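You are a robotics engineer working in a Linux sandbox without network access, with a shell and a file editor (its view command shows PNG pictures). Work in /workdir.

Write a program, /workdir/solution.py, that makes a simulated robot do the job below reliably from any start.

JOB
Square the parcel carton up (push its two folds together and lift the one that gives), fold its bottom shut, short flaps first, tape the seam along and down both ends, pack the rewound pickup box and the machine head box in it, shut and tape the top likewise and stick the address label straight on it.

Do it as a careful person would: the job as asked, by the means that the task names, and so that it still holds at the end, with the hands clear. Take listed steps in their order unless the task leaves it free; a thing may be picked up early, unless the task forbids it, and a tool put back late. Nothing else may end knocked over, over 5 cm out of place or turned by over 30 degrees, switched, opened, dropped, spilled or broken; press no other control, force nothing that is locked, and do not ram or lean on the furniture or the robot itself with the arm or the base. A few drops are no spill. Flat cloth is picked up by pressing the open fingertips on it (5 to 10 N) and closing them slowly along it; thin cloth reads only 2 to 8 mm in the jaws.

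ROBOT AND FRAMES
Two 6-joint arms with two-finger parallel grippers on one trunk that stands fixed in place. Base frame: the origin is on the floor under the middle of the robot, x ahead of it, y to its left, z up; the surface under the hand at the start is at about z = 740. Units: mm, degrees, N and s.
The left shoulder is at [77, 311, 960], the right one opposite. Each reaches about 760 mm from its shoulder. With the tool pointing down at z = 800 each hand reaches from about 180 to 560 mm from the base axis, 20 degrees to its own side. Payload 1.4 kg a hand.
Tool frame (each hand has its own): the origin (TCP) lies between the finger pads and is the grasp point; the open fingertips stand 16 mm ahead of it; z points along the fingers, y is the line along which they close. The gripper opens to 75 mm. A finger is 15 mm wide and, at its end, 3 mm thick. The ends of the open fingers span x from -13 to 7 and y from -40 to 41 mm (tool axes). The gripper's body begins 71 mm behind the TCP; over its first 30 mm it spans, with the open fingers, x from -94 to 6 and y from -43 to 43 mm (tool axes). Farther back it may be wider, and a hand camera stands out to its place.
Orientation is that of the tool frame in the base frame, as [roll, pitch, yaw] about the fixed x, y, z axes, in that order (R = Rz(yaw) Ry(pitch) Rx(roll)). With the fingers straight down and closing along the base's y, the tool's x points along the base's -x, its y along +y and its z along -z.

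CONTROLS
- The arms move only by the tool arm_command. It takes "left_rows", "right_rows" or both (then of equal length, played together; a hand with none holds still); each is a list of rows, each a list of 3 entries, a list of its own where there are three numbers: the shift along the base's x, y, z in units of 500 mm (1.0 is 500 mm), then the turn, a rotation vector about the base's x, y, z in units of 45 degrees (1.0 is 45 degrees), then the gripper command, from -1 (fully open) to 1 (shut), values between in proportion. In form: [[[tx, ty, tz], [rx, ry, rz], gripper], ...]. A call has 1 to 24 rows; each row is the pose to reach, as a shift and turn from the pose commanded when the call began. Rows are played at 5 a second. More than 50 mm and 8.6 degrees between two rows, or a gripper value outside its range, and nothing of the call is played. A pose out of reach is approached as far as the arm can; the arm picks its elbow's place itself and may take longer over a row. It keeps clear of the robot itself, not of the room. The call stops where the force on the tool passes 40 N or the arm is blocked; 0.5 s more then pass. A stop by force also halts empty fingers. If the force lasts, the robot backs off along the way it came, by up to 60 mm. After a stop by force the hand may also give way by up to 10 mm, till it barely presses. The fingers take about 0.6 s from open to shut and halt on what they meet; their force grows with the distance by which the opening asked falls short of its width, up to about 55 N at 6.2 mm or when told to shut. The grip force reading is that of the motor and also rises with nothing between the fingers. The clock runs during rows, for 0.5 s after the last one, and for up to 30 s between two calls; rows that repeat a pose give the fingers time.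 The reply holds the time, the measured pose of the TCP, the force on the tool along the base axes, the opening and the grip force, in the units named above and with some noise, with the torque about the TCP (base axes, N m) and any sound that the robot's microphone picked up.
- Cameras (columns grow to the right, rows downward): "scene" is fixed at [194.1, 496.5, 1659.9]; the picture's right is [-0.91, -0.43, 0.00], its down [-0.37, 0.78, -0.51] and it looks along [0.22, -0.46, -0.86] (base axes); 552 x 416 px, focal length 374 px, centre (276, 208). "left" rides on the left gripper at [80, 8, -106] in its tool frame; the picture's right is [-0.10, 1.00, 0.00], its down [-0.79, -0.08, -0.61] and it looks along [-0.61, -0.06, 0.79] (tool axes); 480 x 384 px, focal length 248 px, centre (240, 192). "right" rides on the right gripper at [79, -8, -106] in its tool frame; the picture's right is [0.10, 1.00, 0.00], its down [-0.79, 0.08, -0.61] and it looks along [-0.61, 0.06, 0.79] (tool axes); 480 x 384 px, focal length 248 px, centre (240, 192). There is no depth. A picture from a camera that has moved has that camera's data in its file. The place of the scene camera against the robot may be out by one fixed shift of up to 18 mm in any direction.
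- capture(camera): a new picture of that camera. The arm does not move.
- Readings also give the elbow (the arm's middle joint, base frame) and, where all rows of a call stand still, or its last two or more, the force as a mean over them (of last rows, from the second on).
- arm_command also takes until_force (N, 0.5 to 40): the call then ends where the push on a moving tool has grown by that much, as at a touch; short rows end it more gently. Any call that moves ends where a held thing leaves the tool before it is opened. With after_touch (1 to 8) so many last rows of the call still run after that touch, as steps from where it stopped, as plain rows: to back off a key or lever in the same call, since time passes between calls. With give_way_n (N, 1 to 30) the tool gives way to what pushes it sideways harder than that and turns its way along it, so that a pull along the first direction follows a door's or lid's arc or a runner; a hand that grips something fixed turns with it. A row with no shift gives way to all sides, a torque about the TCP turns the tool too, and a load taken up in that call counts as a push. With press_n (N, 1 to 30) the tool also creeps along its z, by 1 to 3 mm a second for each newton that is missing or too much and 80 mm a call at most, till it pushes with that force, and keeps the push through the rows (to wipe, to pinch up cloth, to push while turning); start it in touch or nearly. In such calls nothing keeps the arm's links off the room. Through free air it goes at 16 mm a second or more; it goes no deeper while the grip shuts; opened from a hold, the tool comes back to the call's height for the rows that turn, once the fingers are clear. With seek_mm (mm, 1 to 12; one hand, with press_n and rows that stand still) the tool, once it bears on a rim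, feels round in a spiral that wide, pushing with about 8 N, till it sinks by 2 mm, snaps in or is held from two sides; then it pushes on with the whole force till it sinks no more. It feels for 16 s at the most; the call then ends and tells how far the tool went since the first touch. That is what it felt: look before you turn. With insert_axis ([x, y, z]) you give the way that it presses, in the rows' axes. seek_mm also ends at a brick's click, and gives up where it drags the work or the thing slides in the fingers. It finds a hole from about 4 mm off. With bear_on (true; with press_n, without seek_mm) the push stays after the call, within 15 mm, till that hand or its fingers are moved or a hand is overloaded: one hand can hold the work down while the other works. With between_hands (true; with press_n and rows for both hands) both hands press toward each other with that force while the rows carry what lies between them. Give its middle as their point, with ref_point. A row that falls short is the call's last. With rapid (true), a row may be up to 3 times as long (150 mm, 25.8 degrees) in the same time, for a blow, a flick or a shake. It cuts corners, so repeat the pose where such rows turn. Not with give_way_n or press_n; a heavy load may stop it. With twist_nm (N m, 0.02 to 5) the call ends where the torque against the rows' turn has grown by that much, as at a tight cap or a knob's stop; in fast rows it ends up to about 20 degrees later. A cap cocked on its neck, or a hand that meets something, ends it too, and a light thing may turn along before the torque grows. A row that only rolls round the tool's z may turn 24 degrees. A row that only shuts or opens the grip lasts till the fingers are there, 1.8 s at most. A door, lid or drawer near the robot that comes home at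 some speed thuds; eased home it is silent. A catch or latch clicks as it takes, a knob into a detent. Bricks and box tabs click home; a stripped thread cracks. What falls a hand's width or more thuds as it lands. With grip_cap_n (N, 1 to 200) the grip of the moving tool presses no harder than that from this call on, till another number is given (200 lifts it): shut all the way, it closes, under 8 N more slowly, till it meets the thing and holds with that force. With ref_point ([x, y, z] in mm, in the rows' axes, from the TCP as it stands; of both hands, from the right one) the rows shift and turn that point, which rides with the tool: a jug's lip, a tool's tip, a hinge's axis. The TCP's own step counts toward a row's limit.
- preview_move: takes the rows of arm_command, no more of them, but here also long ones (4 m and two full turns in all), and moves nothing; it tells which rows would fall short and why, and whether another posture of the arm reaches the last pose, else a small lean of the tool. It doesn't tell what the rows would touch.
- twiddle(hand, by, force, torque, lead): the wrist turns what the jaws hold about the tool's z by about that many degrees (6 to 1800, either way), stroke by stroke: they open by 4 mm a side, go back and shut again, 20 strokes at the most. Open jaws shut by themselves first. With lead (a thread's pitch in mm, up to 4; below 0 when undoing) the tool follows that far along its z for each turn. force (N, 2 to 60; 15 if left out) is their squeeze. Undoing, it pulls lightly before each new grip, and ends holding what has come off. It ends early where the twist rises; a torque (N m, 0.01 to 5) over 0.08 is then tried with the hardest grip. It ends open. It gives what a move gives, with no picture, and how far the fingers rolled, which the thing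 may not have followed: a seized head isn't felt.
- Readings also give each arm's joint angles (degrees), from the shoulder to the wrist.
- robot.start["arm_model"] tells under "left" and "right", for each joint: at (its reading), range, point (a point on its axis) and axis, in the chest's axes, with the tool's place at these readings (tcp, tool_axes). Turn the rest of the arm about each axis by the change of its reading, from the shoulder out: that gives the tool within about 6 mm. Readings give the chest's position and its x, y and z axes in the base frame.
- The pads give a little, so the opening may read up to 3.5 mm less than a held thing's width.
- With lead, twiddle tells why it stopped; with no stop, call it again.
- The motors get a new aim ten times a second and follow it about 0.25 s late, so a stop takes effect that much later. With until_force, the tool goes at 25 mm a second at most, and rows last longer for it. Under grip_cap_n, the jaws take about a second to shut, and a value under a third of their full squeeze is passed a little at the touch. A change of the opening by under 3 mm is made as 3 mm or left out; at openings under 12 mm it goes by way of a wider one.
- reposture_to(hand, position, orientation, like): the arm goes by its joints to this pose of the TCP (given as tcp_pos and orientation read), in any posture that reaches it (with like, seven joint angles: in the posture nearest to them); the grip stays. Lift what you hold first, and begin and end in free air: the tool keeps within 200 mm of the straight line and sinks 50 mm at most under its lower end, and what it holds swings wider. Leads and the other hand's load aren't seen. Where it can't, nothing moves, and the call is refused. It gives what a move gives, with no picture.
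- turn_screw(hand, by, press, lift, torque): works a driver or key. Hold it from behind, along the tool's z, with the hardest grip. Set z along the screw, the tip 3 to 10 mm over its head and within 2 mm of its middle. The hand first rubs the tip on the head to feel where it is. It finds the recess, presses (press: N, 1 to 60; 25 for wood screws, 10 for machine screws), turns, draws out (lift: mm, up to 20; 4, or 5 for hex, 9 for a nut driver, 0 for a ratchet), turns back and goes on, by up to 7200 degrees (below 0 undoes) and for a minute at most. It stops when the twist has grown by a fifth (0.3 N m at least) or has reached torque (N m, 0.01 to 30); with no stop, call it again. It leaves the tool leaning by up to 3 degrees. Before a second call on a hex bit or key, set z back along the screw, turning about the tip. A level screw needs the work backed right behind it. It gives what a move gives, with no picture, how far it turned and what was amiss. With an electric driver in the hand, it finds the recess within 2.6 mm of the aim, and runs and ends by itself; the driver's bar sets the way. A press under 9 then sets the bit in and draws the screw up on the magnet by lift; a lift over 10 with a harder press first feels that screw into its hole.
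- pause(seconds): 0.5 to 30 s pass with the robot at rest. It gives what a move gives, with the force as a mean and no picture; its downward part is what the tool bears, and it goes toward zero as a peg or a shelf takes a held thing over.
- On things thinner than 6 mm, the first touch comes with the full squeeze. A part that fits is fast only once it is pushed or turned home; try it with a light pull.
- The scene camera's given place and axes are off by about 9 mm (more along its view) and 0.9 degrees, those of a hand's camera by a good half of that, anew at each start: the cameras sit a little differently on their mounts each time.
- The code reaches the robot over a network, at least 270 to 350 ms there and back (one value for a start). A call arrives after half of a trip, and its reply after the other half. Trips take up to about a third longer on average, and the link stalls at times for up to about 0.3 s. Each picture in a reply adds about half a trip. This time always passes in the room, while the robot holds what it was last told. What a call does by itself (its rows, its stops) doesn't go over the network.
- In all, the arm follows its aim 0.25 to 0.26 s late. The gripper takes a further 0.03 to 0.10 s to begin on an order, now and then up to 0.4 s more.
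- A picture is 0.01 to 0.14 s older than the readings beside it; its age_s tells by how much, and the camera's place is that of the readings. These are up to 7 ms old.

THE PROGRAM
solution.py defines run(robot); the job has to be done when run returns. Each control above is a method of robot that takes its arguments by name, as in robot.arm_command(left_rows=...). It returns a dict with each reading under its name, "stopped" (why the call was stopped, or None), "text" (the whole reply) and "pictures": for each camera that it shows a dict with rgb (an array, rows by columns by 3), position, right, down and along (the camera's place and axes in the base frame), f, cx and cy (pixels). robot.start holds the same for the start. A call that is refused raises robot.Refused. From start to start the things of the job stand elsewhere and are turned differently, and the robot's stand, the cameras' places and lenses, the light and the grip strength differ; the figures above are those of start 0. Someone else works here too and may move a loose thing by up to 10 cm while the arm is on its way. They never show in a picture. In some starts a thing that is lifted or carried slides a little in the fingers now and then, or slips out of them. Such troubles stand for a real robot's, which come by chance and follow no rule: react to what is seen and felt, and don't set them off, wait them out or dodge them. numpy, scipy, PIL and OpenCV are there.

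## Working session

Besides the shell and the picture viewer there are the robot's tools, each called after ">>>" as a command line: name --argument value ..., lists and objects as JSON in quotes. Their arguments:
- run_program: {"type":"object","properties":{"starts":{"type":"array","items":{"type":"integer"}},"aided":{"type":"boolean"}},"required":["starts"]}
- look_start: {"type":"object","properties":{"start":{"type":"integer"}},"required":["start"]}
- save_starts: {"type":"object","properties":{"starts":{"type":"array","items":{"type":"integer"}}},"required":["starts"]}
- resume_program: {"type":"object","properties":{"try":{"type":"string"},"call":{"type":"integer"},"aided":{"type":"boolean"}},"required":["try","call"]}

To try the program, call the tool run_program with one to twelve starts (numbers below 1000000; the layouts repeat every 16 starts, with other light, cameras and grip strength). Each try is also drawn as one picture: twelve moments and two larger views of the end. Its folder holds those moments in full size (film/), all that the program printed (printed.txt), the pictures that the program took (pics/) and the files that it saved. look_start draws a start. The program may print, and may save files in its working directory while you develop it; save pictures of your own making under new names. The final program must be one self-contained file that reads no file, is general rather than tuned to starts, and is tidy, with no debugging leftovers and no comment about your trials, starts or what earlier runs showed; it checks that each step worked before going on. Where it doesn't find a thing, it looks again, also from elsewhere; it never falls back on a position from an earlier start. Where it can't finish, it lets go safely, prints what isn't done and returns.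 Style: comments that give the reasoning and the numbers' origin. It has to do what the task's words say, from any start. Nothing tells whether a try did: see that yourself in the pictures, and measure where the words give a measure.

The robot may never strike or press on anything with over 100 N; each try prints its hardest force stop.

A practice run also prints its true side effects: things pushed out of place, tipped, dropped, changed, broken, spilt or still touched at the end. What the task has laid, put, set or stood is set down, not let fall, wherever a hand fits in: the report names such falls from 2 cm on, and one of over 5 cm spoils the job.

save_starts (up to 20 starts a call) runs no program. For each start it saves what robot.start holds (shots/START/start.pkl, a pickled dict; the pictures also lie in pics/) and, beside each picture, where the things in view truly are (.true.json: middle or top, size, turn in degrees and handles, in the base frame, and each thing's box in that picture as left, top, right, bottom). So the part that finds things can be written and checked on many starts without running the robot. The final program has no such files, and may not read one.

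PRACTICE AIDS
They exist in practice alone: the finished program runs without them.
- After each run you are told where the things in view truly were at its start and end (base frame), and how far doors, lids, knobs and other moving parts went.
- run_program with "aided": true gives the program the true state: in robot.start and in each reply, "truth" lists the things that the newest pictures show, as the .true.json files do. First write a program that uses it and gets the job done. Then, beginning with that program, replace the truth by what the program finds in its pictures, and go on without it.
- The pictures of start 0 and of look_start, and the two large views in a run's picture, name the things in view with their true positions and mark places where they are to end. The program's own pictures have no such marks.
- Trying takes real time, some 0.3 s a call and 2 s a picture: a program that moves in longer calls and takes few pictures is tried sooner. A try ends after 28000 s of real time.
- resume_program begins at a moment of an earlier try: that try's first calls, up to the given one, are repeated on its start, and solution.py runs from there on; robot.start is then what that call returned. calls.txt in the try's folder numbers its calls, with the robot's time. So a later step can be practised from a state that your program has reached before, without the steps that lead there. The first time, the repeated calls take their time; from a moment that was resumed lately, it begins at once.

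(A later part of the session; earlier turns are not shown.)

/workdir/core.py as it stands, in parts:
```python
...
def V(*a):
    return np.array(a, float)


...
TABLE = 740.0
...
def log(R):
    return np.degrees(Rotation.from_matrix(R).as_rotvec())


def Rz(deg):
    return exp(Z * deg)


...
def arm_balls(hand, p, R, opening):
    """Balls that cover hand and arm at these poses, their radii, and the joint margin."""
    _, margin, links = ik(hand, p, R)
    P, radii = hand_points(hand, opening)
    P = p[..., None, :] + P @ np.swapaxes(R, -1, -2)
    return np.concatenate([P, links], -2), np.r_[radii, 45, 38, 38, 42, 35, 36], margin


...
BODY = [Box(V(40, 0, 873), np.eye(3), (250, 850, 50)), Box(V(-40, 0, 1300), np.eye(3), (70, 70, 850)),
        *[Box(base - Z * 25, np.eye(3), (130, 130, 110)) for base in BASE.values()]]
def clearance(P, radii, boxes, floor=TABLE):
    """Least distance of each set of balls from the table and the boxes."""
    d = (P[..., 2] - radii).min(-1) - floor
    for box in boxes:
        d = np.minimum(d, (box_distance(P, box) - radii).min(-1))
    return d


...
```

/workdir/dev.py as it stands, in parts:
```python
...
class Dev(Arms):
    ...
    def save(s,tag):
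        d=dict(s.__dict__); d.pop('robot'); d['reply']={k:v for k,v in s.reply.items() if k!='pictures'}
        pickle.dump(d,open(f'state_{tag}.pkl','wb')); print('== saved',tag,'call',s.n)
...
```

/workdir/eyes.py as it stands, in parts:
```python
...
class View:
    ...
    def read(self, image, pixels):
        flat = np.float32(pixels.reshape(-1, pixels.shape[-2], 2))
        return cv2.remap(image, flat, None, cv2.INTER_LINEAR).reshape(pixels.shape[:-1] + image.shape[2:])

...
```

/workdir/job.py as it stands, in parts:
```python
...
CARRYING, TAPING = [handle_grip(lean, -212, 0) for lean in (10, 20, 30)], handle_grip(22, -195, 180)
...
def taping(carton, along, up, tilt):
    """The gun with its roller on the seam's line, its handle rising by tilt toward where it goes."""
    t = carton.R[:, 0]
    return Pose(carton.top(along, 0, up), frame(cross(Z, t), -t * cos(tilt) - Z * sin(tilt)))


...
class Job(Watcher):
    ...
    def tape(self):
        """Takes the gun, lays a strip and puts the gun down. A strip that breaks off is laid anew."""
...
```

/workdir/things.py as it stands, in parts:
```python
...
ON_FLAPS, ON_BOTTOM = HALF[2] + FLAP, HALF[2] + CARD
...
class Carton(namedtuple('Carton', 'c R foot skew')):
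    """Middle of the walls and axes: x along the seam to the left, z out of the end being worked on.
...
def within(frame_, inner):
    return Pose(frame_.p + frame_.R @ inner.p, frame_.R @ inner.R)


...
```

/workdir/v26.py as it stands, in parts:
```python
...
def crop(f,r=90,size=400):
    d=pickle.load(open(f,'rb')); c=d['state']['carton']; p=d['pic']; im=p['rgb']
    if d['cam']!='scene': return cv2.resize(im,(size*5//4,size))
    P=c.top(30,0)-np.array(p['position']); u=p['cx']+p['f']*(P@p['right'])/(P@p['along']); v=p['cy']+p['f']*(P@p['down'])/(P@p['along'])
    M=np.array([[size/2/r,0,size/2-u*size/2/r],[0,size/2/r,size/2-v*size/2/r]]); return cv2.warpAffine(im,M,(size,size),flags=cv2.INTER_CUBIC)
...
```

```bash
cd /workdir; sed -n 150,460p core.py; cat plan.py
```

```text
def jacobian(hand, q):
    """Rows: the TCP's shift (m) and turn (rad) for one radian of each joint."""
    p, R = fk(hand, q)
    A, pitch = Rz(q[0]), q[1] + q[2] + q[3] - 90
    shoulder = BASE[hand] + 20 * A[:, 0]
    elbow = shoulder + A @ V(sin(q[1]), 0, cos(q[1])) * UPPER
    last = p - R @ HAND
    wrist = last - A @ V(cos(pitch), 0, -sin(pitch)) * WRIST
    axes = np.array([Z, A[:, 1], A[:, 1], A[:, 1], A @ V(sin(pitch), 0, cos(pitch)), R[:, 2]])
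    points = np.array([BASE[hand], shoulder, elbow, wrist, last, last])
    return np.vstack([np.cross(axes, p - points).T / 1000, axes.T])


def wrench(force, arm=0 * Z):
    """Force (N) and torque (N m) about the TCP, for a force that acts arm (mm) away from it."""
    return np.concatenate([force, cross(arm, force) / 1000])


@functools.lru_cache(None)
def hand_points(hand, opening):
    """Balls (middles in tool axes, radii) that cover the fin-shaped fingers, body and camera."""
    balls = []
    for side in (-1, 1):
        for z, x0, x1, thick in [(15, -7, 6, 3), (0, -17, 7, 4), (-18, -32, 8, 7), (-38, -50, 10, 14),
                                 (-50, -68, 11, 18), (-60, -92, 12, 21), (-70, -92, 12, 21)]:
            for x in np.linspace(x0, x1, 2 + int((x1 - x0) / 30)):
                balls += [(x, side * opening / 2, z, 0), (x, side * (opening / 2 + thick), z, 0)]
    balls += [(x, y, z, 0) for x in (-90, -44, 6) for y in (-43, 0, 43) for z in (-71, -85)]
    balls += [(-44, 0, -105, 30), (-44, 0, -135, 30), (-72, 0, -95, 18), (10, 0, -110, 8),
              (45, 0, -110, 8), (82, 8 if hand == 'left' else -8, -108, 18)]
    balls = np.array(balls, float)
    return balls[:, :3], balls[:, 3]


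def arm_balls(hand, p, R, opening):
    """Balls that cover hand and arm at these poses, their radii, and the joint margin."""
    _, margin, links = ik(hand, p, R)
    P, radii = hand_points(hand, opening)
    P = p[..., None, :] + P @ np.swapaxes(R, -1, -2)
    return np.concatenate([P, links], -2), np.r_[radii, 45, 38, 38, 42, 35, 36], margin


# The robot's own platform and mast, measured in the scene camera's pictures.
BODY = [Box(V(40, 0, 873), np.eye(3), (250, 850, 50)), Box(V(-40, 0, 1300), np.eye(3), (70, 70, 850)),
        *[Box(base - Z * 25, np.eye(3), (130, 130, 110)) for base in BASE.values()]]


def clearance(P, radii, boxes, floor=TABLE):
    """Least distance of each set of balls from the table and the boxes."""
    d = (P[..., 2] - radii).min(-1) - floor
    for box in boxes:
        d = np.minimum(d, (box_distance(P, box) - radii).min(-1))
    return d


def arm_boxes(hand, p, R, opening):
    """The arm as an obstacle for the other one."""
    links = ik(hand, p, R)[2]
    boxes = [Box(p + R @ V(*c), R, size) for c, size in
             [((-5, 0, -4), (26, opening + 12, 40)), ((-21, 0, -34), (62, opening + 28, 22)),
              ((-41, 0, -58), (104, opening + 42, 28)), ((-44, 0, -85), (100, 86, 30)),
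              ((-44, 0, -135), (64, 64, 70)), ((50, 0, -108), (100, 44, 36))]]
    for a, b in (BASE[hand], links[0]), (links[0], links[3]), (links[3], links[4]), (links[4], links[5]):
        boxes.append(Box((a + b) / 2, frame(b - a, V(.3, .5, .8)), (76, 76, np.linalg.norm(b - a) + 60)))
    return boxes


def find_route(hand, start, goal, opening, boxes, held=None):
    """Joint angles along a free way between two postures, or None. A roadmap is searched, and
    only the legs of the shortest way are checked. Near its ends the way may be as tight as they are."""
    def room(q):
        p, R = fk(hand, q)
        P, radii, margin = arm_balls(hand, p, R, opening)
        if held is not None:
            P = np.concatenate([P, p[:, None] + held[0] @ np.swapaxes(R, 1, 2)], 1)
            radii = np.r_[radii, held[1]]
        return np.where(margin > min(3, tightest), clearance(P, radii, boxes), -99), p

    def leg(a, b):
        return a + (b - a) * np.linspace(0, 1, 2 + int(np.abs(b - a) @ lever / 22))[:, None]

    def free(q):
        d, p = room(q)
        near = [e - 2 + .25 * np.linalg.norm(p - at, axis=1) for e, at in zip(ends, places)]
        return d >= np.minimum(wanted, np.minimum(*near))

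    lever = V(8, 8, 7, 4, 3, 2)  # about the mm that the hand moves for a degree of each joint
    tightest = min(ik(hand, *fk(hand, q))[1] for q in (start, goal)) - 1
    ends, places = room(np.array([start, goal]))
    random = np.random.default_rng(0)
    for count, wanted in (0, 25), (100, 25), (100, 12), (400, 12), (400, 5):
        nodes = [start, goal]
        for q in start, goal:
            p, R = fk(hand, q)
            for back, up in itertools.product((0, 40, 90), (0, 40, 90, 160)):
                nodes.append(ik(hand, p - R[:, 2] * back + Z * up, R)[0])
        for share in np.linspace(0, 1, 5 if count else 0):
            q = start + (goal - start) * share
            p, R = fk(hand, q)
            for nearer, up in itertools.product((0, 50, 110, 180), (0, 30, 70, 130, 200)):
                nodes.append(ik(hand, p - heading(q[0]) * nearer + Z * up, R)[0])
        t = random.random((count, 1))
        around = start + (goal - start) * t + random.normal(size=(count, 6)) * V(18, 18, 22, 22, 20, 25)
        nodes = np.vstack([nodes, around + V(0, -12, -5, 0, 0, 0)])
        keep = free(nodes) & (nodes > Q_MIN).all(1) & (nodes < Q_MAX).all(1)
        keep[:2] = True
        nodes = nodes[keep]
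        cost = np.linalg.norm((nodes[:, None] - nodes) * lever, axis=2) + 40
        checked = set()
        for _ in range(40 + count // 2):
            length, before = dijkstra(cost, indices=0, return_predecessors=True)
            if not np.isfinite(length[1]):
                break
            route = [1]
            while route[0]:
                route.insert(0, before[route[0]])
            for i, j in zip(route, route[1:]):
                if (i, j) not in checked and not free(leg(nodes[i], nodes[j])).all():
                    cost[i, j] = cost[j, i] = 0
                    break
                checked.add((i, j))
            else:
                return np.vstack([leg(nodes[i], nodes[j])[1:] for i, j in zip(route, route[1:])])
    return None


# A wanted state of a hand: TCP, axes, opening (mm) and the wrench that it is to exert.
Way = namedtuple('Way', 'p R opening push', defaults=(None,) * 4)
FREE = np.zeros(6)


def fill(last, way):
    """What a way leaves out stays as it was."""
    return Way(*(a if b is None else b for a, b in zip(last, way)))


class Arms:
    """Plays wanted poses on the robot. The joints are springs, so a push or a carried weight
    is made by commanding each joint beyond its wanted angle by torque / stiffness."""

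    stretch = .06

    def __init__(self, robot):
        self.robot, self.reply, self.sounds = robot, robot.start, []
        self.load = {h: (0.0, 0 * Z) for h in HANDS}
        self.bias = {h: np.zeros(15) for h in HANDS}  # of the joints (degrees), the arm's place (mm) and its camera's seat
        self.sent, self.adrift = {h: self.reading(h) for h in HANDS}, set()  # commanded poses; those known only roughly
        self.want = {h: Way(*self.pose(h), 75, FREE) for h in HANDS}

    def call(self, name, **args):
        reply = getattr(self.robot, name)(**args)
        if 'left_tcp_pos' in reply:
            self.reply = reply
        self.sounds += re.findall(r'\w+', ' '.join(re.findall(r'heard:(.*)', reply['text'])))
        return reply

    def heard(self, sound):
        """How often this sound has come since it was last asked for."""
        count = self.sounds.count(sound)
        self.sounds = [other for other in self.sounds if other != sound]
        return count

    def reading(self, hand):
        R = Rotation.from_euler('xyz', self.reply[hand + '_orientation'], degrees=True).as_matrix()
        return np.array(self.reply[hand + '_tcp_pos'], float), R

    def pose(self, hand):
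        p, R = fk(hand, ik(hand, *self.reading(hand))[0] + self.bias[hand][:6])
        return p + self.bias[hand][6:9], R

    def opening(self, hand):
        return self.reply[hand + '_opening']

    def weight(self, hand, R):
        newtons, middle = self.load[hand]
        return wrench(newtons * Z, R @ middle)

    def command(self, hand, way):
        q = ik(hand, way.p - self.bias[hand][6:9], way.R)[0] - self.bias[hand][:6]
        J = jacobian(hand, q)
        bend = J.T @ (way.push + self.weight(hand, way.R)) / STIFFNESS
        # The robot calls an arm blocked once its command lies some 75 mm from it.
        bend *= self.stretch / max(self.stretch, np.linalg.norm(J[:3] @ bend))
        return fk(hand, np.clip(q + np.degrees(bend), Q_MIN + 1, Q_MAX - 1))

    def line(self, hand, ways, step=35, turn=7, start=None):
        """Rows along straight lines through these ways; what a way leaves out stays as it was."""
        rows, last = [], start or self.want[hand]
        for way in ways:
            way = fill(last, way)
            spin = log(way.R @ last.R.T)
            n = int(np.ceil(max(1, np.linalg.norm(way.p - last.p) / step, np.linalg.norm(spin) / turn,
                                np.linalg.norm(way.push[:3] - last.push[:3]) / 2.5)))
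            for t in np.arange(1, n + 1) / n:
                rows.append(Way(last.p + (way.p - last.p) * t, exp(spin * t) @ last.R, way.opening,
                                last.push + (way.push - last.push) * t))
            last = way
        return rows

    def play(self, paths):
        """Plays rows for one hand or both together; returns why it was stopped, or None."""
        paths = {h: list(itertools.accumulate(rows, fill, initial=self.want[h]))[1:] for h, rows in paths.items()}
        n = max(len(rows) for rows in paths.values())
        steps, last = [], dict(self.sent)
        for i in range(n):
            ways = {h: rows[min(i, len(rows) - 1)] for h, rows in paths.items()}
            poses = {h: self.command(h, way) for h, way in ways.items()}
            parts = int(np.ceil(max(max(1, np.linalg.norm(p - last[h][0]) / 48,
                                        np.linalg.norm(log(R @ last[h][1].T)) / 8.3)
                                    for h, (p, R) in poses.items())))
            for t in np.arange(1, parts + 1) / parts:
                steps.append({h: (last[h][0] + (p - last[h][0]) * t, blend(last[h][1], R, t), ways[h])
                              for h, (p, R) in poses.items()})
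            last.update(poses)
        for i in range(0, len(steps), 24):
            chunk = steps[i:i + 24]
            rows = {h + '_rows': self.rows(h, [(*s[h][:2], s[h][2].opening) for s in chunk]) for h in paths}
            try:
                reply = self.call('arm_command', **rows)
            except self.robot.Refused as refusal:
                reply = {**self.call('pause', seconds=.5), 'stopped': str(refusal)}
            for h in paths:
                self.sent[h], self.want[h] = chunk[-1][h][:2], chunk[-1][h][2]
            if reply['stopped'] or 'as far as the arm can' in reply['text']:
                idle = {h: [self.want[h]] for h in HANDS if h not in paths and self.want[h].push.any()}
                self.recover(paths)
                if idle:
                    self.play(idle)
                return reply['stopped'] or 'out of reach'
        return None

    def rows(self, hand, poses):
        p0, R0 = self.sent[hand]
        return [[((p - p0) / 500).tolist(), (log(R @ R0.T) / 45).tolist(), float(np.clip(1 - opening / 37.5, -1, 1))]
                for p, R, opening in poses]

    def reaches(self, hand, ways, then=()):
        """Asks the robot whether its own guard would let the hand take these ways, and then the other
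        hand those. Three rows lead there, and don't count."""
        commands = [self.command(hand, fill(self.want[hand], way)) for way in ways[:12]]
        start, goal = ik(hand, *self.sent[hand])[0], ik(hand, *commands[0])[0]
        poses = {hand: list(zip(*fk(hand, start + (goal - start) * V(.25, .5, .75)[:, None]))) + commands}
        if then:
            other = OTHER[hand]
            poses[other] = [self.sent[other]] * len(poses[hand]) + [self.command(other, way) for way in then]
            poses[hand] += commands[-1:] * len(then)
        try:
            reply = self.call('preview_move', **{h + '_rows': self.rows(h, [(*c, 0) for c in poses[h]]) for h in poses})
        except self.robot.Refused:
            return True
        return all(int(row) <= 3 for row in re.findall(r"row (\d+): the arm would meet", reply['text']))

    def recover(self, moving):
        """After a stop the commanded poses aren't told, so they are set anew to where the hands are."""
        for h in HANDS:
            self.want[h] = Way(*self.pose(h), self.want[h].opening, FREE)
            if not self.set_command(h, *self.reading(h)) and h in moving:
                # The motors' torque then shows it roughly.
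                q = ik(h, *self.reading(h))[0]
                felt = np.r_[self.reply[h + '_contact_force'], self.reply[h + '_torque']]
                self.sent[h] = fk(h, q - np.degrees(jacobian(h, q).T @ felt / STIFFNESS))

    def set_command(self, hand, p, R):
        """Commands a pose outright. Near the other arm or the body the robot refuses that."""
        try:
            self.call('reposture_to', hand=hand, position=p.tolist(), like=self.reply[hand + '_joint angles'],
                      orientation=Rotation.from_matrix(R).as_euler('xyz', degrees=True).tolist())
        except self.robot.Refused:
            self.adrift.add(hand)
            return False
        self.sent[hand] = p, R
        self.adrift.discard(hand)
        return True

    def move(self, hand, *ways, step=35, turn=7):
        return self.play({hand: self.line(hand, ways, step, turn)})

    def move_both(self, left, right, step=35, turn=7):
        return self.play({'left': self.line('left', left, step, turn),
                          'right': self.line('right', right, step, turn)})

    def shift(self, hand, by, step=35):
        return self.move(hand, Way(self.want[hand].p + by), step=step)

    def settle(self, hand):
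        """Friction can stop a stretched arm 20 mm short, so it is sent on by what it lacks."""
        goal = self.want[hand].p
        for _ in range(3):
            lack = goal - self.pose(hand)[0]
            if np.linalg.norm(lack) > 7:
                self.shift(hand, unit(lack) * min(np.linalg.norm(lack), 10))

    def grip(self, hand, opening):
        return self.play({hand: [Way(opening=opening)] * 3})

    def error(self, hand):
        """How far the hand is from where it is wanted: shift (mm) and turn (degrees)."""
        (p, R), want = self.pose(hand), self.want[hand]
        return p - want.p, log(R @ want.R.T)

    def exerted(self, hand, point=TIP):
        """The force (N) that the hand exerts at this point of the tool, from the springs' deflection."""
        p, R = self.reading(hand)
        q = ik(hand, p, R)[0]
        J = jacobian(hand, q)
        torque = STIFFNESS * np.radians(ik(hand, *self.sent[hand])[0] - q) - J.T @ self.weight(hand, R)
        A = J.T @ np.array([wrench(e, R @ point) for e in np.eye(3)]).T
        friction = V(.8, .8, .8, .15, .15, .15)
        return np.linalg.lstsq(A / friction[:, None], torque / friction, rcond=None)[0]
from eyes import *


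# ---------------------------------------------------------------- planning

class Trouble(Exception):
    """A step didn't work."""


class Moved(Trouble):
    """A thing isn't where it was."""


def insist(hand, room, purpose):
    """An overlap of 6 mm is within the reserve that the boxes round the things have."""
    if room < -6:
        raise Trouble(f'the {hand} hand finds no room for {purpose}')


class Planner(Arms):
    """Chooses among ways of doing a thing by the room that they leave, and travels round what is known."""

    def __init__(self, robot):
        super().__init__(robot)
        self.things = {}  # name: the boxes that it takes up
        self.carries = {h: None for h in HANDS}  # balls round what a hand holds, in its axes
        self.eye = np.array(robot.start['pictures']['scene']['position']) if 'scene' in robot.start['pictures'] else None
        self.setbacks = 0  # how often the present step has failed

    def room(self, *skip):
        return BODY + [box for name, boxes in self.things.items() if name not in skip for box in boxes]

    def arm(self, hand, *ways):
        """The arm at these ways, or where it is; the robot's own guard wants 40 mm between the hands."""
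        return [box for way in ways or [self.want[hand]] for box in grown(arm_boxes(hand, *way[:3]), 12)]

    def rate(self, hand, paths, boxes, touched=(), held=None):
        """The least of joint margin and clearance along each path. Only the fingertips may come
        near the touched boxes, which are given for all ways of a path at once or for each one."""
        p, R = (np.array([[way[i] for way in path] for path in paths]) for i in (0, 1))
        score = 1.5 * ik(hand, p, R)[1].min(1)
        able = score > 0
        for k, way in enumerate(paths[0]):
            P, radii, _ = arm_balls(hand, p[able, k], R[able, k], way.opening)
            palm = np.r_[hand_points(hand, 0)[0][:, 2] < -30, [True] * 6]
            near = touched[k] if touched and isinstance(touched[0], list) else touched
            gap = np.minimum(clearance(P, radii, boxes, -1e3), clearance(P[:, palm], radii[palm], near) + 4)
            if held is not None:
                load = p[able, k, None] + held[0] @ np.swapaxes(R[able, k], 1, 2)
                gap = np.minimum(gap, clearance(load, held[1], boxes, -1e3))
            score[able] = np.minimum(score[able], gap)
        return score

    def plan(self, hand, path, options, boxes, touched=(), cost=None, held=None, then=()):
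        """The option whose path has the most room; beyond 22 mm (15 degrees) only its cost counts."""
        score = self.rate(hand, [path(*option) for option in options], boxes, touched, held)
        merit = (np.minimum(score, 22) + .02 * np.minimum(score, 50) + 3 * np.minimum(score - 4, 0)
                 - [cost(*option) if cost else 0 for option in options])
        if self.setbacks > 1:  # what has failed twice is tried a little differently
            merit += np.random.default_rng(self.setbacks).normal(0, 1.5, len(options))
        ranked = np.argsort(-merit)[:8]
        best = next((i for i in ranked if score[i] > -6 and self.reaches(hand, path(*options[i]), then)), ranked[0])
        self.planned(hand, path, options[best], score[best])
        return options[best]

    def planned(self, hand, path, option, score):
        insist(hand, score, path.__name__)

    def route(self, hand, way, boxes):
        ways = self.want[hand], fill(self.want[hand], way)
        return find_route(hand, *[ik(hand, w.p, w.R)[0] for w in ways], max(w.opening for w in ways), boxes, self.carries[hand])

    def go(self, hand, way):
        """Through free air, round everything that is known."""
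        way = fill(self.want[hand], way)
        for _ in range(3):
            route = self.route(hand, way, self.room() + self.arm(OTHER[hand]))
            if route is None:
                break
            route = np.vstack([route[1:-1:2], route[-1:]])
            if not self.play({hand: [Way(p, R, way.opening, FREE) for p, R in zip(*fk(hand, route))]}):
                if hand in self.adrift:
                    self.set_command(hand, *self.sent[hand])
                return
        raise Trouble(f'the {hand} hand finds no free way')

    def play(self, paths):
        stopped = super().play(paths)
        if stopped and stopped != 'out of reach':
            raise Trouble(stopped)
        return stopped

    def against(self, hand, ways, step=8):
        """Plays ways while the other hand, which holds the carton, takes up their level force."""
        rows, hold = self.line(hand, ways, step, 5), self.want[OTHER[hand]]
        holds = [hold._replace(push=hold.push + wrench(-w.push[:3] * V(1, 1, 0), (w.p - hold.p) * V(1, 1, 0)))
                 for w in rows]
        stopped = self.play({hand: rows, OTHER[hand]: holds})
        self.want[OTHER[hand]] = hold
        return stopped

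    def park(self, hand, *points, ways=()):
        """Takes a hand out of the scene camera's sight of these points, and off these ways of the other one."""
        side, now = 1 if hand == 'left' else -1, ik(hand, *self.want[hand][:2])[0]
        rays = np.array([unit(point - self.eye) for point in points])

        def parking(az, out, up, tilt):
            return [Way(BASE[hand] + heading(side * az) * out + Z * up, tool(side * az, tilt), 75)]

        def cost(*option):
            way = parking(*option)[0]
            P, radii, _ = arm_balls(hand, way.p, way.R, 75)
            gap = np.linalg.norm(np.cross(P[:, None] - self.eye, rays), axis=-1).min(1) - radii
            return np.maximum(40 - gap, 0).sum() / 10 + np.abs(ik(hand, way.p, way.R)[0] - now).max() / 15

        options = [(az, *rest) for az in range(-10, 81, 10) for rest in [(215, 10, 0), (260, 50, 10)]]
        boxes = self.room() + grown(self.arm(OTHER[hand], *ways), 25)
        self.go(hand, parking(*self.plan(hand, parking, options, boxes, cost=cost))[0])
```

```bash
cd /workdir; sed -n 205,240p runs/103_start193/calls.txt | awk '{printf "%s %.1f %s; ", $1, $2-p, substr($4,1,3); p=$2}'; echo; echo; sed -n 210,250p runs/104_start193/calls.txt | awk '{printf "%s %.1f %s; ", $1, $2-p, substr($4,1,3); p=$2}'; echo;  sed -n 254,290p runs/103_start193/calls.txt | awk '{printf "%s %.1f %s; ", $1, $2-p, substr($4,1,3); p=$2}'; echo; ls runs/104_start193/pics | grep png | tail -12 | tr '\n' ' '; ls runs/103_start193/film; python - <<'E'
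from PIL import Image
import glob
a=sorted(glob.glob('runs/104_start193/pics/*_scene.png'))
fs=[a[-2],a[-1],'runs/103_start193/pics/239_scene.png','runs/103_start193/pics/285_scene.png']
b=sorted(glob.glob('runs/104_start193/pics/*_left.png'))
W=Image.new('RGB',(480*4,384*2))
for i,f in enumerate(fs):
    W.paste(Image.open(f).convert('RGB').crop((240,130,440,320)).resize((400,380),Image.LANCZOS),(480*i,0))
for i,f in enumerate(b[-2:]+['runs/103_start193/pics/243_left.png','runs/103_start193/pics/253_left.png']):
    W.paste(Image.open(f).convert('RGB'),(480*i,384))
W.save('v/a.png')
E
```

```text
205 462.9 cap; 206 0.6 cap; 207 6.8 arm; 208 5.3 arm; 209 0.3 cap; 210 1.5 arm; 211 1.9 arm; 212 1.7 arm; 213 1.2 arm; 214 1.7 arm; 215 1.9 arm; 216 1.6 arm; 217 3.0 arm; 218 0.4 cap; 219 1.1 pre; 220 2.4 arm; 221 1.4 arm; 222 3.9 arm; 223 2.9 arm; 224 5.7 arm; 225 1.1 arm; 226 1.7 arm; 227 1.5 arm; 228 1.2 arm; 229 1.3 arm; 230 1.2 arm; 231 2.4 arm; 232 1.1 arm; 233 1.3 arm; 234 1.2 arm; 235 1.4 arm; 236 2.3 arm; 237 1.2 arm; 238 0.4 pre; 239 5.7 arm; 240 1.7 arm; 

210 464.3 arm; 211 1.9 arm; 212 1.7 arm; 213 0.3 cap; 214 0.6 cap; 215 7.0 arm; 216 5.3 arm; 217 0.3 cap; 218 1.5 arm; 219 1.8 arm; 220 1.7 arm; 221 1.4 arm; 222 1.6 arm; 223 1.9 arm; 224 1.5 arm; 225 3.1 arm; 226 0.3 cap; 227 1.2 pre; 228 2.4 arm; 229 1.3 arm; 230 4.9 arm; 231 2.9 arm; 232 5.7 arm; 233 1.0 arm; 234 1.7 arm; 235 1.5 arm; 236 1.3 arm; 237 1.2 arm; 238 1.3 arm; 239 2.3 arm; 240 1.1 arm; 241 1.1 arm; 242 1.4 arm; 243 1.5 arm; 244 1.6 arm; 245 1.7 arm; 246 1.7 arm; 247 2.6 arm; 248 2.3 arm; 249 1.3 arm; 250 0.3 pre; 
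254 572.3 arm; 255 1.4 arm; 256 0.4 cap; 257 1.4 arm; 258 1.9 arm; 259 1.7 arm; 260 1.3 arm; 261 1.6 arm; 262 1.9 arm; 263 1.5 arm; 264 3.1 arm; 265 0.3 cap; 266 1.1 pre; 267 2.3 arm; 268 1.2 arm; 269 4.9 arm; 270 2.9 arm; 271 5.7 arm; 272 1.1 arm; 273 1.9 arm; 274 1.4 arm; 275 1.3 arm; 276 1.2 arm; 277 1.3 arm; 278 2.3 arm; 279 1.0 arm; 280 1.2 arm; 281 1.3 arm; 282 1.6 arm; 283 1.5 arm; 284 2.3 arm; 285 1.3 arm; 286 0.3 pre; 287 5.7 arm; 288 2.9 arm; 289 1.9 arm; 290 1.0 arm; 
209_scene.png 218_scene.png 231_scene.png 235_scene.png 238_scene.png 239_right.png 243_scene.png 244_left.png 247_left.png 257_left.png 293_scene.png 294_right.png 00_0s.png
01_78s.png
02_121s.png
03_216s.png
04_350s.png
05_463s.png
06_554s.png
07_706s.png
08_869s.png
09_1047s.png
10_1112s.png
11_1230s.png
```

View /workdir/v/a.png

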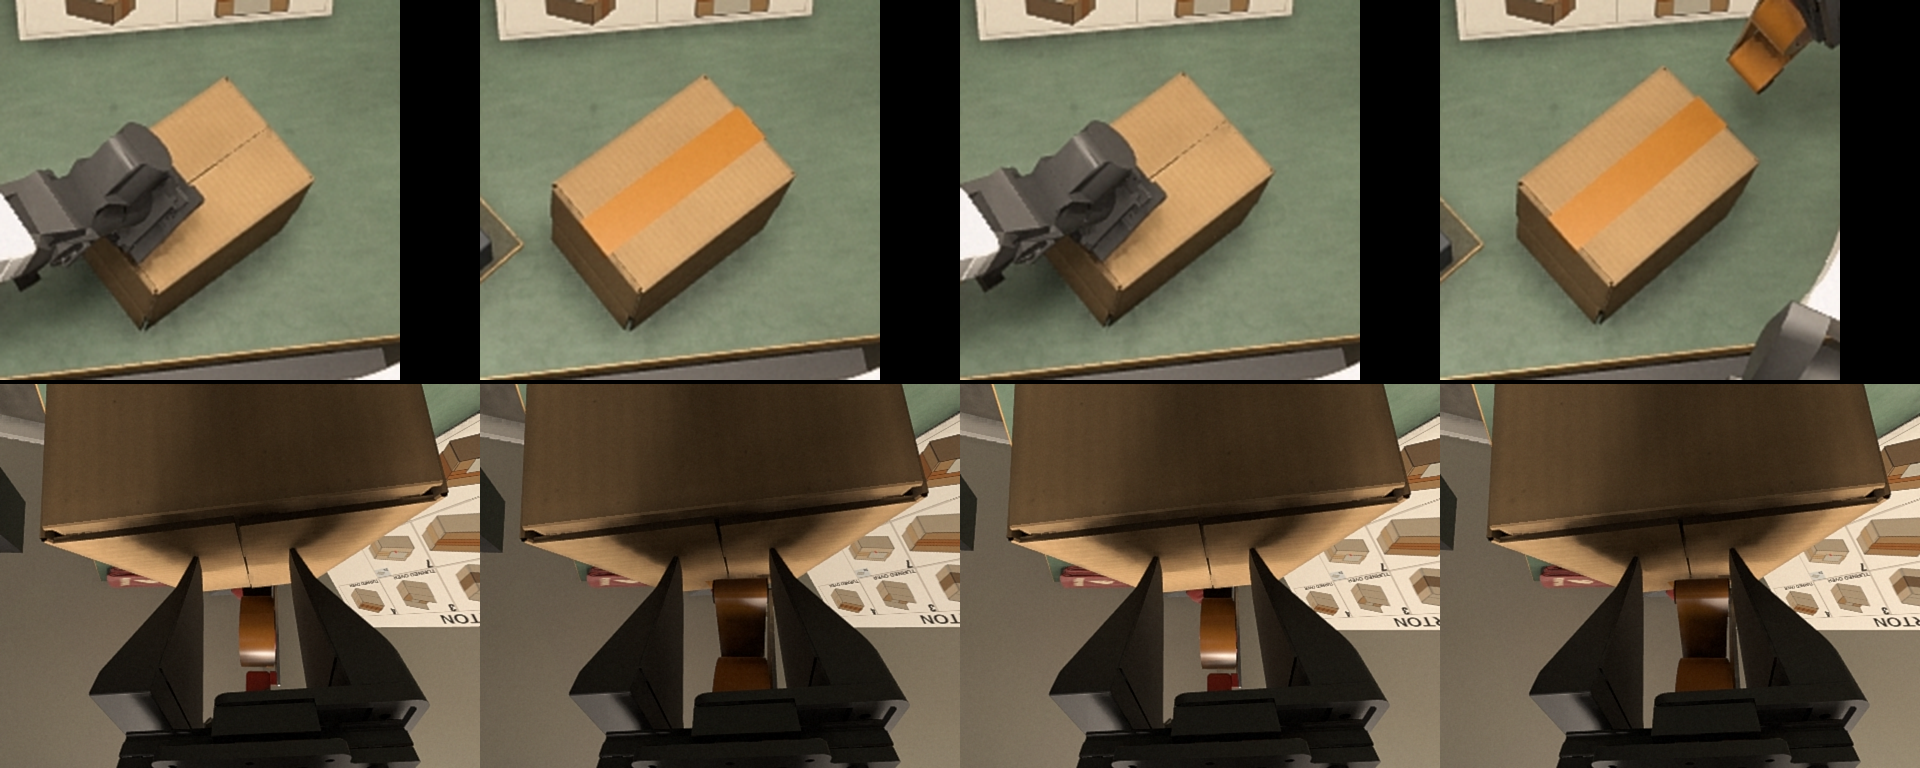

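```bash
cd /workdir; export OMP_NUM_THREADS=1; cat > d20.py <<'E'
import glob,re
from job import *
rows=[]
for f in sorted(glob.glob('runs/*/log.txt')):
    n=int(f[5:8])
    if n<80: continue
    T=open(f).read()
    for m in re.finditer(r'== tape(\d).*?(?=\n== |\Z)',T,re.S):
        b=m.group(0); c=re.findall(r'see #\d+ carton \dv \[(-?\d+) (-?\d+) (-?\d+)',b)
        if not c or ' roll ' not in b: continue
        x,y,az=map(float,c[-1]); foot=ON_FLAPS if m.group(1)=='1' else ON_BOTTOM
        carton=Carton(V(x,y,TABLE+foot),Rz(az),foot,0)
        way=within(taping(carton,124,-13,37),TAPING)
        P,r,mg=arm_balls('right',*way,22)
        tr=re.findall(r'TROUBLE (.{0,50})',b); last=re.findall(r'roll (\[.*?\])',b)[-1]
        R=np.array([list(map(float,v.split())) for v in re.findall(r'roll \[(.*?)\]',b)])
        rows.append((round(float(clearance(P,r,BODY,0))),round(float(mg)),f[5:-8],m.group(1),int(x),int(y),int(az),tr[:1],last, int(abs(R[-8:,1]).max())))
rows.sort()
print(len(rows))
for r in rows[:28]: print(*r)
print('---')
for r in rows[28:]:
    if r[7]: print(*r)
E
python d20.py
```

```text
130
-35 12 094_start127 2 291 -179 138 ['the roller has left the seam @ tape:759 lay_strip:'] [-75 -34 4] 34
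-33 13 094_start127 2 291 -155 150 ['the roller has left the seam @ tape:759 lay_strip:'] [-107 -33 2] 33
-17 9 094_start127 2 364 -179 162 ['the roller has left the seam @ tape:759 lay_strip:'] [-70 -25 -48] 25
-15 9 094_start127 2 288 -131 159 ['the roller has left the seam @ tape:759 lay_strip:'] [-109 -31 3] 31
-9 18 094_start118 2 347 -125 130 [] [165 -1 -52] 5
-4 19 094_start123 2 352 -127 130 [] [165 -1 -50] 3
-4 20 094_start118 1 355 -126 131 [] [165 -2 -52] 3
-2 18 094_start119 2 349 -121 128 [] [164 -1 -50] 4
0 6 094_start127 2 285 -127 162 ['the tape does not stick @ tape:759 lay_strip:828'] [-120 -27 -2] 27
0 21 094_start123 1 363 -120 132 [] [165 0 -50] 4
1 19 092_start100 2 353 -121 128 ['the tape has torn @ tape:759 lay_strip:874'] [163 -1 -49] 5
1 19 092_start100 2 353 -121 128 ['the tape has torn @ tape:759 lay_strip:874'] [164 -1 -50] 4
1 19 092_start100 2 353 -121 128 ['the tape has torn @ tape:759 lay_strip:874'] [164 -1 -50] 4
1 19 092_start100 2 353 -120 128 ['the tape has torn @ tape:759 lay_strip:874'] [165 1 -51] 4
1 20 092_start106 2 358 -122 130 [] [163 -1 -51] 3
2 19 092_start100 2 354 -121 128 ['the tape has torn @ tape:759 lay_strip:874'] [163 1 -51] 4
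2 19 094_start117 2 357 -126 129 ['the roller has left the seam @ tape:759 lay_strip:'] [145 2 -29] 6
2 19 094_start117 2 357 -126 129 ['the roller has left the seam @ tape:759 lay_strip:'] [147 3 -30] 4
2 19 094_start117 2 357 -126 129 ['the roller has left the seam @ tape:759 lay_strip:'] [149 1 -27] 4
2 19 094_start117 2 357 -126 129 ['the roller has left the seam @ tape:759 lay_strip:'] [149 3 -31] 5
2 19 094_start117 2 357 -126 129 ['the roller has left the seam @ tape:759 lay_strip:'] [151 0 -29] 3
2 19 094_start117 2 357 -126 129 ['the roller has left the seam @ tape:759 lay_strip:'] [151 1 -29] 4
2 19 094_start117 2 357 -125 129 ['the roller has left the seam @ tape:759 lay_strip:'] [150 3 -30] 4
3 5 094_start127 2 284 -124 163 ['the tape does not stick @ tape:759 lay_strip:828'] [-124 -24 -6] 24
3 20 092_start106 1 361 -126 130 [] [162 0 -51] 4
3 20 092_start106 1 361 -126 130 ['the roller has left the seam @ tape:759 lay_strip:'] [-91 -4 2] 4
4 18 100_start180 2 350 -127 126 [] [165 -0 -52] 4
5 18 092_start102 1 354 -123 127 [] [165 -1 -50] 2
---
6 17 094_start126 1 348 -158 125 ['the roller has left the seam @ tape:759 lay_strip:'] [-86 -3 1] 5
6 17 094_start126 1 348 -158 125 ['the roller has left the seam @ tape:759 lay_strip:'] [-86 -3 2] 9
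6 17 094_start126 1 348 -158 125 ['the roller has left the seam @ tape:759 lay_strip:'] [-87 -0 1] 3
6 17 094_start126 1 348 -158 125 ['the roller has left the seam @ tape:759 lay_strip:'] [-88 -2 1] 5
6 17 094_start126 1 348 -158 125 ['the roller has left the seam @ tape:759 lay_strip:'] [-88 -3 1] 6
6 17 094_start126 1 348 -158 125 ['the roller has left the seam @ tape:759 lay_strip:'] [-90 -2 1] 2
6 17 094_start126 1 348 -157 125 ['the roller has left the seam @ tape:759 lay_strip:'] [-89 -2 2] 2
8 4 094_start127 2 283 -123 164 ['the roller has left the seam @ tape:759 lay_strip:'] [-115 -29 2] 29
23 16 100_start188 1 349 -247 121 ['the roller has left the seam @ tape:781 lay_strip:'] [73 17 22] 17
24 16 097_start140 1 353 -253 122 ['the roller has left the seam @ tape:775 lay_strip:'] [80 15 15] 15
27 12 094_start116 1 328 -214 152 ['the roller has left the seam @ tape:759 lay_strip:'] [-65 -5 -59] 5
28 -7 094_start116 1 285 -189 161 ['the tape does not stick @ tape:759 lay_strip:828'] [-114 -18 -12] 18
28 20 104_start194 1 375 -171 125 ['stopped in row 9 (right hand): the held thing left'] [163 -2 -51] 3
34 18 092_start97 1 362 -240 122 ['the roller has left the seam @ tape:759 lay_strip:'] [67 24 26] 24
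43 17 092_start108 2 359 -255 119 ['the tape has torn @ tape:759 lay_strip:874'] [164 -1 -53] 4
43 17 092_start108 2 359 -255 119 ['the tape has torn @ tape:759 lay_strip:874'] [164 -1 -53] 4
43 17 092_start108 2 359 -255 119 ['the tape has torn @ tape:759 lay_strip:874'] [165 -1 -52] 3
43 17 092_start108 2 359 -254 119 ['the tape has torn @ tape:759 lay_strip:874'] [163 1 -52] 3
43 17 092_start108 2 359 -254 119 ['the tape has torn @ tape:759 lay_strip:874'] [165 0 -53] 4
50 33 092_start105 2 432 -126 135 ['the tape has torn @ tape:759 lay_strip:874'] [164 -1 -50] 6
50 33 092_start105 2 433 -127 135 ['the tape has torn @ tape:759 lay_strip:874'] [165 -1 -51] 6
50 33 092_start105 2 433 -126 134 ['the tape has torn @ tape:759 lay_strip:874'] [164 -1 -51] 6
50 33 092_start105 2 433 -126 134 ['the tape has torn @ tape:759 lay_strip:874'] [164 -2 -51] 7
50 33 092_start105 2 433 -126 135 ['the tape has torn @ tape:759 lay_strip:874'] [165 -1 -51] 5
53 37 092_start104 2 445 -131 137 ['the tape has torn @ tape:759 lay_strip:874'] [164 -1 -49] 7
53 37 092_start104 2 445 -131 137 ['the tape has torn @ tape:759 lay_strip:874'] [164 -2 -50] 5
53 37 092_start104 2 445 -131 137 ['the tape has torn @ tape:759 lay_strip:874'] [164 -3 -49] 6
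53 37 092_start104 2 445 -131 137 ['the tape has torn @ tape:759 lay_strip:874'] [165 -2 -50] 7
53 37 092_start104 2 445 -130 137 ['the tape has torn @ tape:759 lay_strip:874'] [164 -1 -50] 5
```

```bash
cd /workdir; for r in 100_start188 097_start140 092_start97; do echo $r; sed -n '/== tape1/,/== check_strip2/p' runs/$r/log.txt | grep -v "roll \[-" | cut -c1-200 | head -32; done
```

```text
100_start188
== tape1 call 212 t480 real 688 | bB=90 fB=90 fT=4 lB=90 lW=90 rB=90 in[357 -247 911] y-60 t90
   see #216 gun 2v [462 -856 -8] err[-4 1 1] o0.69 i0.64 s0.19 e4
#219 t499 gun taken r:e[1 -0 -2]F[-1 1 1]o22 
   see #221 carton 2v [349 -247 121 90 90 90 90 90] err[-8 0 1 0 -0 0 0 -0] o0.93 i0.99 s0.43
   see #224 tape 1v [6 94] true 4 o0.89 i0.99 s0.49
   see #233 tape 1v [7 37] true 5 o0.81 i0.98 s0.49
   plan left pressing (0, 58, -105, 65, 0) 18
#238 t542 held down l:e[-0 0 3]F[0 -1 -11]o0 RIP
#240 t549 roll [79 -2 9] [1 1 -5] RIP
#241 t551 roll [94 -1 9] [1 -0 -4] 
#242 t552 roll [102 -2 10] [0 -1 -5] RIP
#243 t554 roll [106 -2 11] [1 2 -4] 
#244 t555 roll [112 -3 11] [2 2 -4] 
#245 t556 roll [137 -5 -7] [1 2 -0] 
#246 t559 roll [127 -1 -14] [-1 -1 -1] 
#247 t560 roll [126 0 -14] [-4 -4 -1] 
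#248 t561 roll [123 2 -12] [-4 -3 -0] 
#249 t562 roll [73 17 22] [1 7 -0] RIP
  #250 ! heard: snap
  TROUBLE the roller has left the seam @ tape:781 lay_strip:896 roll:832
== regroup1 call 256 t579 real 873 | bB=90 fB=90 fT=3 lB=90 lW=90 rB=90 RIP in[366 -263 911] y-57 t90
== tape1 call 257 t580 real 874 | bB=90 fB=90 fT=3 lB=90 lW=90 rB=90 in[366 -263 911] y-57 t90
  #258 ! heard: snap
   see #263 carton 1v [358 -262 123 90 90 90 90 90] err[-8 2 0 0 0 0 0 -0] o0.85 i0.93 s1.00
   see #268 carton 2v [359 -263 124 90 90 90 90 90] err[-8 0 1 -0 0 0 -0 -0] o0.86 i0.87 s0.44
   see #271 tape 1v [5 93] true 5 o0.90 i0.89 s0.50
   see #280 tape 1v [8 38] true 6 o0.84 i0.88 s0.50
   plan left pressing (0, 58, -90, 65, -30) 18
#285 t645 held down l:e[-0 -0 3]F[0 -1 -11]o0 RIP
#287 t652 roll [79 -3 9] [2 2 -4] RIP
#288 t654 roll [96 -3 9] [1 1 -3] 
#289 t655 roll [102 -3 11] [1 1 -4] RIP
097_start140
== tape1 call 219 t480 real 813 | bB=90 fB=90 fT=4 lB=90 lW=90 rB=90 in[361 -251 911] y-58 t90
   see #223 gun 2v [505 -801 1] err[-5 0 1] o0.70 i0.77 s0.47
#226 t497 gun taken r:e[0 -1 -2]F[-1 0 0]o22 
   see #228 carton 2v [353 -253 122 90 90 90 90 90] err[-8 -2 0 0 -0 0 -0 -0] o0.84 i0.99 s0.39
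   see #231 tape 1v [4 90] true 4 o0.81 i1.00 s0.48
   see #240 tape 1v [6 47] true 4 o0.71 i0.99 s0.48
   plan left pressing (0, 58, -105, 65, 0) 19
#245 t538 held down l:e[-2 1 1]F[0 -2 -11]o0 
#247 t545 roll [81 -3 9] [1 0 -5] RIP
#248 t547 roll [96 -3 9] [1 0 -4] 
#249 t548 roll [100 -2 11] [1 0 -4] RIP
#250 t550 roll [106 -3 11] [2 3 -3] 
#251 t551 roll [127 -5 2] [-1 -1 -4] 
#252 t553 roll [132 -3 -16] [-2 -2 -1] 
#253 t554 roll [131 -5 -15] [-1 2 0] 
#254 t555 roll [124 -0 -15] [-1 2 1] 
#255 t557 roll [80 15 15] [1 7 -0] RIP
  TROUBLE the roller has left the seam @ tape:775 lay_strip:890 roll:826
== regroup1 call 262 t572 real 1059 | bB=90 fB=90 fT=4 lB=90 lW=90 rB=90 in[372 -269 911] y-55 t90
== tape1 call 263 t573 real 1061 | bB=90 fB=90 fT=4 lB=90 lW=90 rB=90 in[372 -269 911] y-55 t90
  #264 ! heard: snap
   see #268 carton 1v [365 -269 125 89 90 90 90 90] err[-7 -0 0 -0 0 0 0 -1] o0.83 i0.87 s1.00
   see #273 carton 2v [365 -271 125 90 90 90 90 90] err[-8 -2 0 0 0 0 -0 -1] o0.78 i0.90 s0.40
   see #276 tape 1v [3 92] true 3 o0.81 i0.90 s0.49
   see #285 tape 1v [5 47] true 3 o0.73 i0.88 s0.49
   plan left pressing (0, 58, -90, 65, -30) 19
#290 t634 held down l:e[-0 0 2]F[0 -1 -10]o0 
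#292 t641 roll [79 -3 10] [1 1 -5] RIP
#293 t642 roll [95 -3 9] [1 1 -4] 
#294 t644 roll [103 -4 11] [0 -0 -5] RIP
#295 t645 roll [106 -4 11] [2 3 -3] 
#296 t646 roll [112 -4 11] [3 4 -3] 
092_start97
== tape1 call 203 t432 real 710 | bB=90 fB=90 fT=3 lB=90 lW=90 rB=90 in[365 -249 911] y-58 t90
   see #207 gun 2v [545 -718 11] err[-3 10 1] o0.66 i0.75 s0.60
#210 t450 gun taken r:e[2 -0 -2]F[-1 0 1]o22 
   see #212 carton 2v [362 -240 122 90 90 90 90 89] err[-3 9 -0 -0 0 0 -0 -0] o0.87 i0.99 s0.37
   see #215 tape 1v [4 90] true 2 o0.89 i0.99 s0.46
   see #223 tape 1v [2 39] true 2 o0.81 i0.99 s0.46
   plan left pressing (0, 58, -105, 65, 0) 19
#229 t490 held down l:e[3 -1 0]F[-0 1 -12]o0 | bB=90 fB=90 fT=3 lB=90 lW=90 rB=90 in[365 -249 911] y-58 t90
#231 t497 roll [78 -1 9] [1 0 -5] RIP
#232 t499 roll [93 -1 9] [1 0 -4] 
#233 t501 roll [101 -0 11] [-1 -3 -5] RIP
#234 t502 roll [105 -1 11] [0 -1 -4] 
#235 t503 roll [113 -1 11] [-0 -1 -5] 
#236 t504 roll [138 -4 -7] [0 -0 -1] 
#237 t507 roll [127 -1 -13] [-2 -3 -1] 
#238 t508 roll [126 -0 -12] [-4 -4 -1] 
#239 t509 roll [124 -0 -12] [-3 0 -0] 
#240 t510 roll [67 24 26] [-1 -1 -0] RIP
   plan left parking (-10, 260, 50, 10) 22
  TROUBLE the roller has left the seam @ tape:759 lay_strip:863 roll:802
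== regroup1 call 247 t526 real 894 | bB=90 fB=90 fT=3 lB=90 lW=90 rB=90 in[373 -264 911] y-55 t90
== tape1 call 249 t528 real 897 | bB=90 fB=90 fT=3 lB=90 lW=90 rB=90 in[373 -264 911] y-55 t90
  #250 ! heard: snap
   plan left parking (-10, 260, 50, 10) 22
   see #254 carton 1v [370 -255 125 89 90 90 90 89] err[-3 9 -0 -0 0 0 0 -1] o0.83 i0.89 s1.00
   see #259 carton 2v [371 -257 125 90 90 90 90 90] err[-3 9 -0 -0 0 0 -0 -0] o0.84 i0.89 s0.39
   see #262 tape 1v [3 90] true 2 o0.84 i0.90 s0.47
   see #270 tape 1v [2 44] true 0 o0.78 i0.89 s0.47
   plan left pressing (25, 58, -90, 55, -30) 23
#276 t588 held down l:e[0 1 0]F[-0 -0 -12]o0 | bB=90 fB=90 fT=3 lB=90 lW=90 rB=90 in[374 -266 911] y-55 t90
#278 t595 roll [80 -1 10] [-0 -2 -6] RIP
#279 t597 roll [96 -3 9] [1 0 -4] 
```

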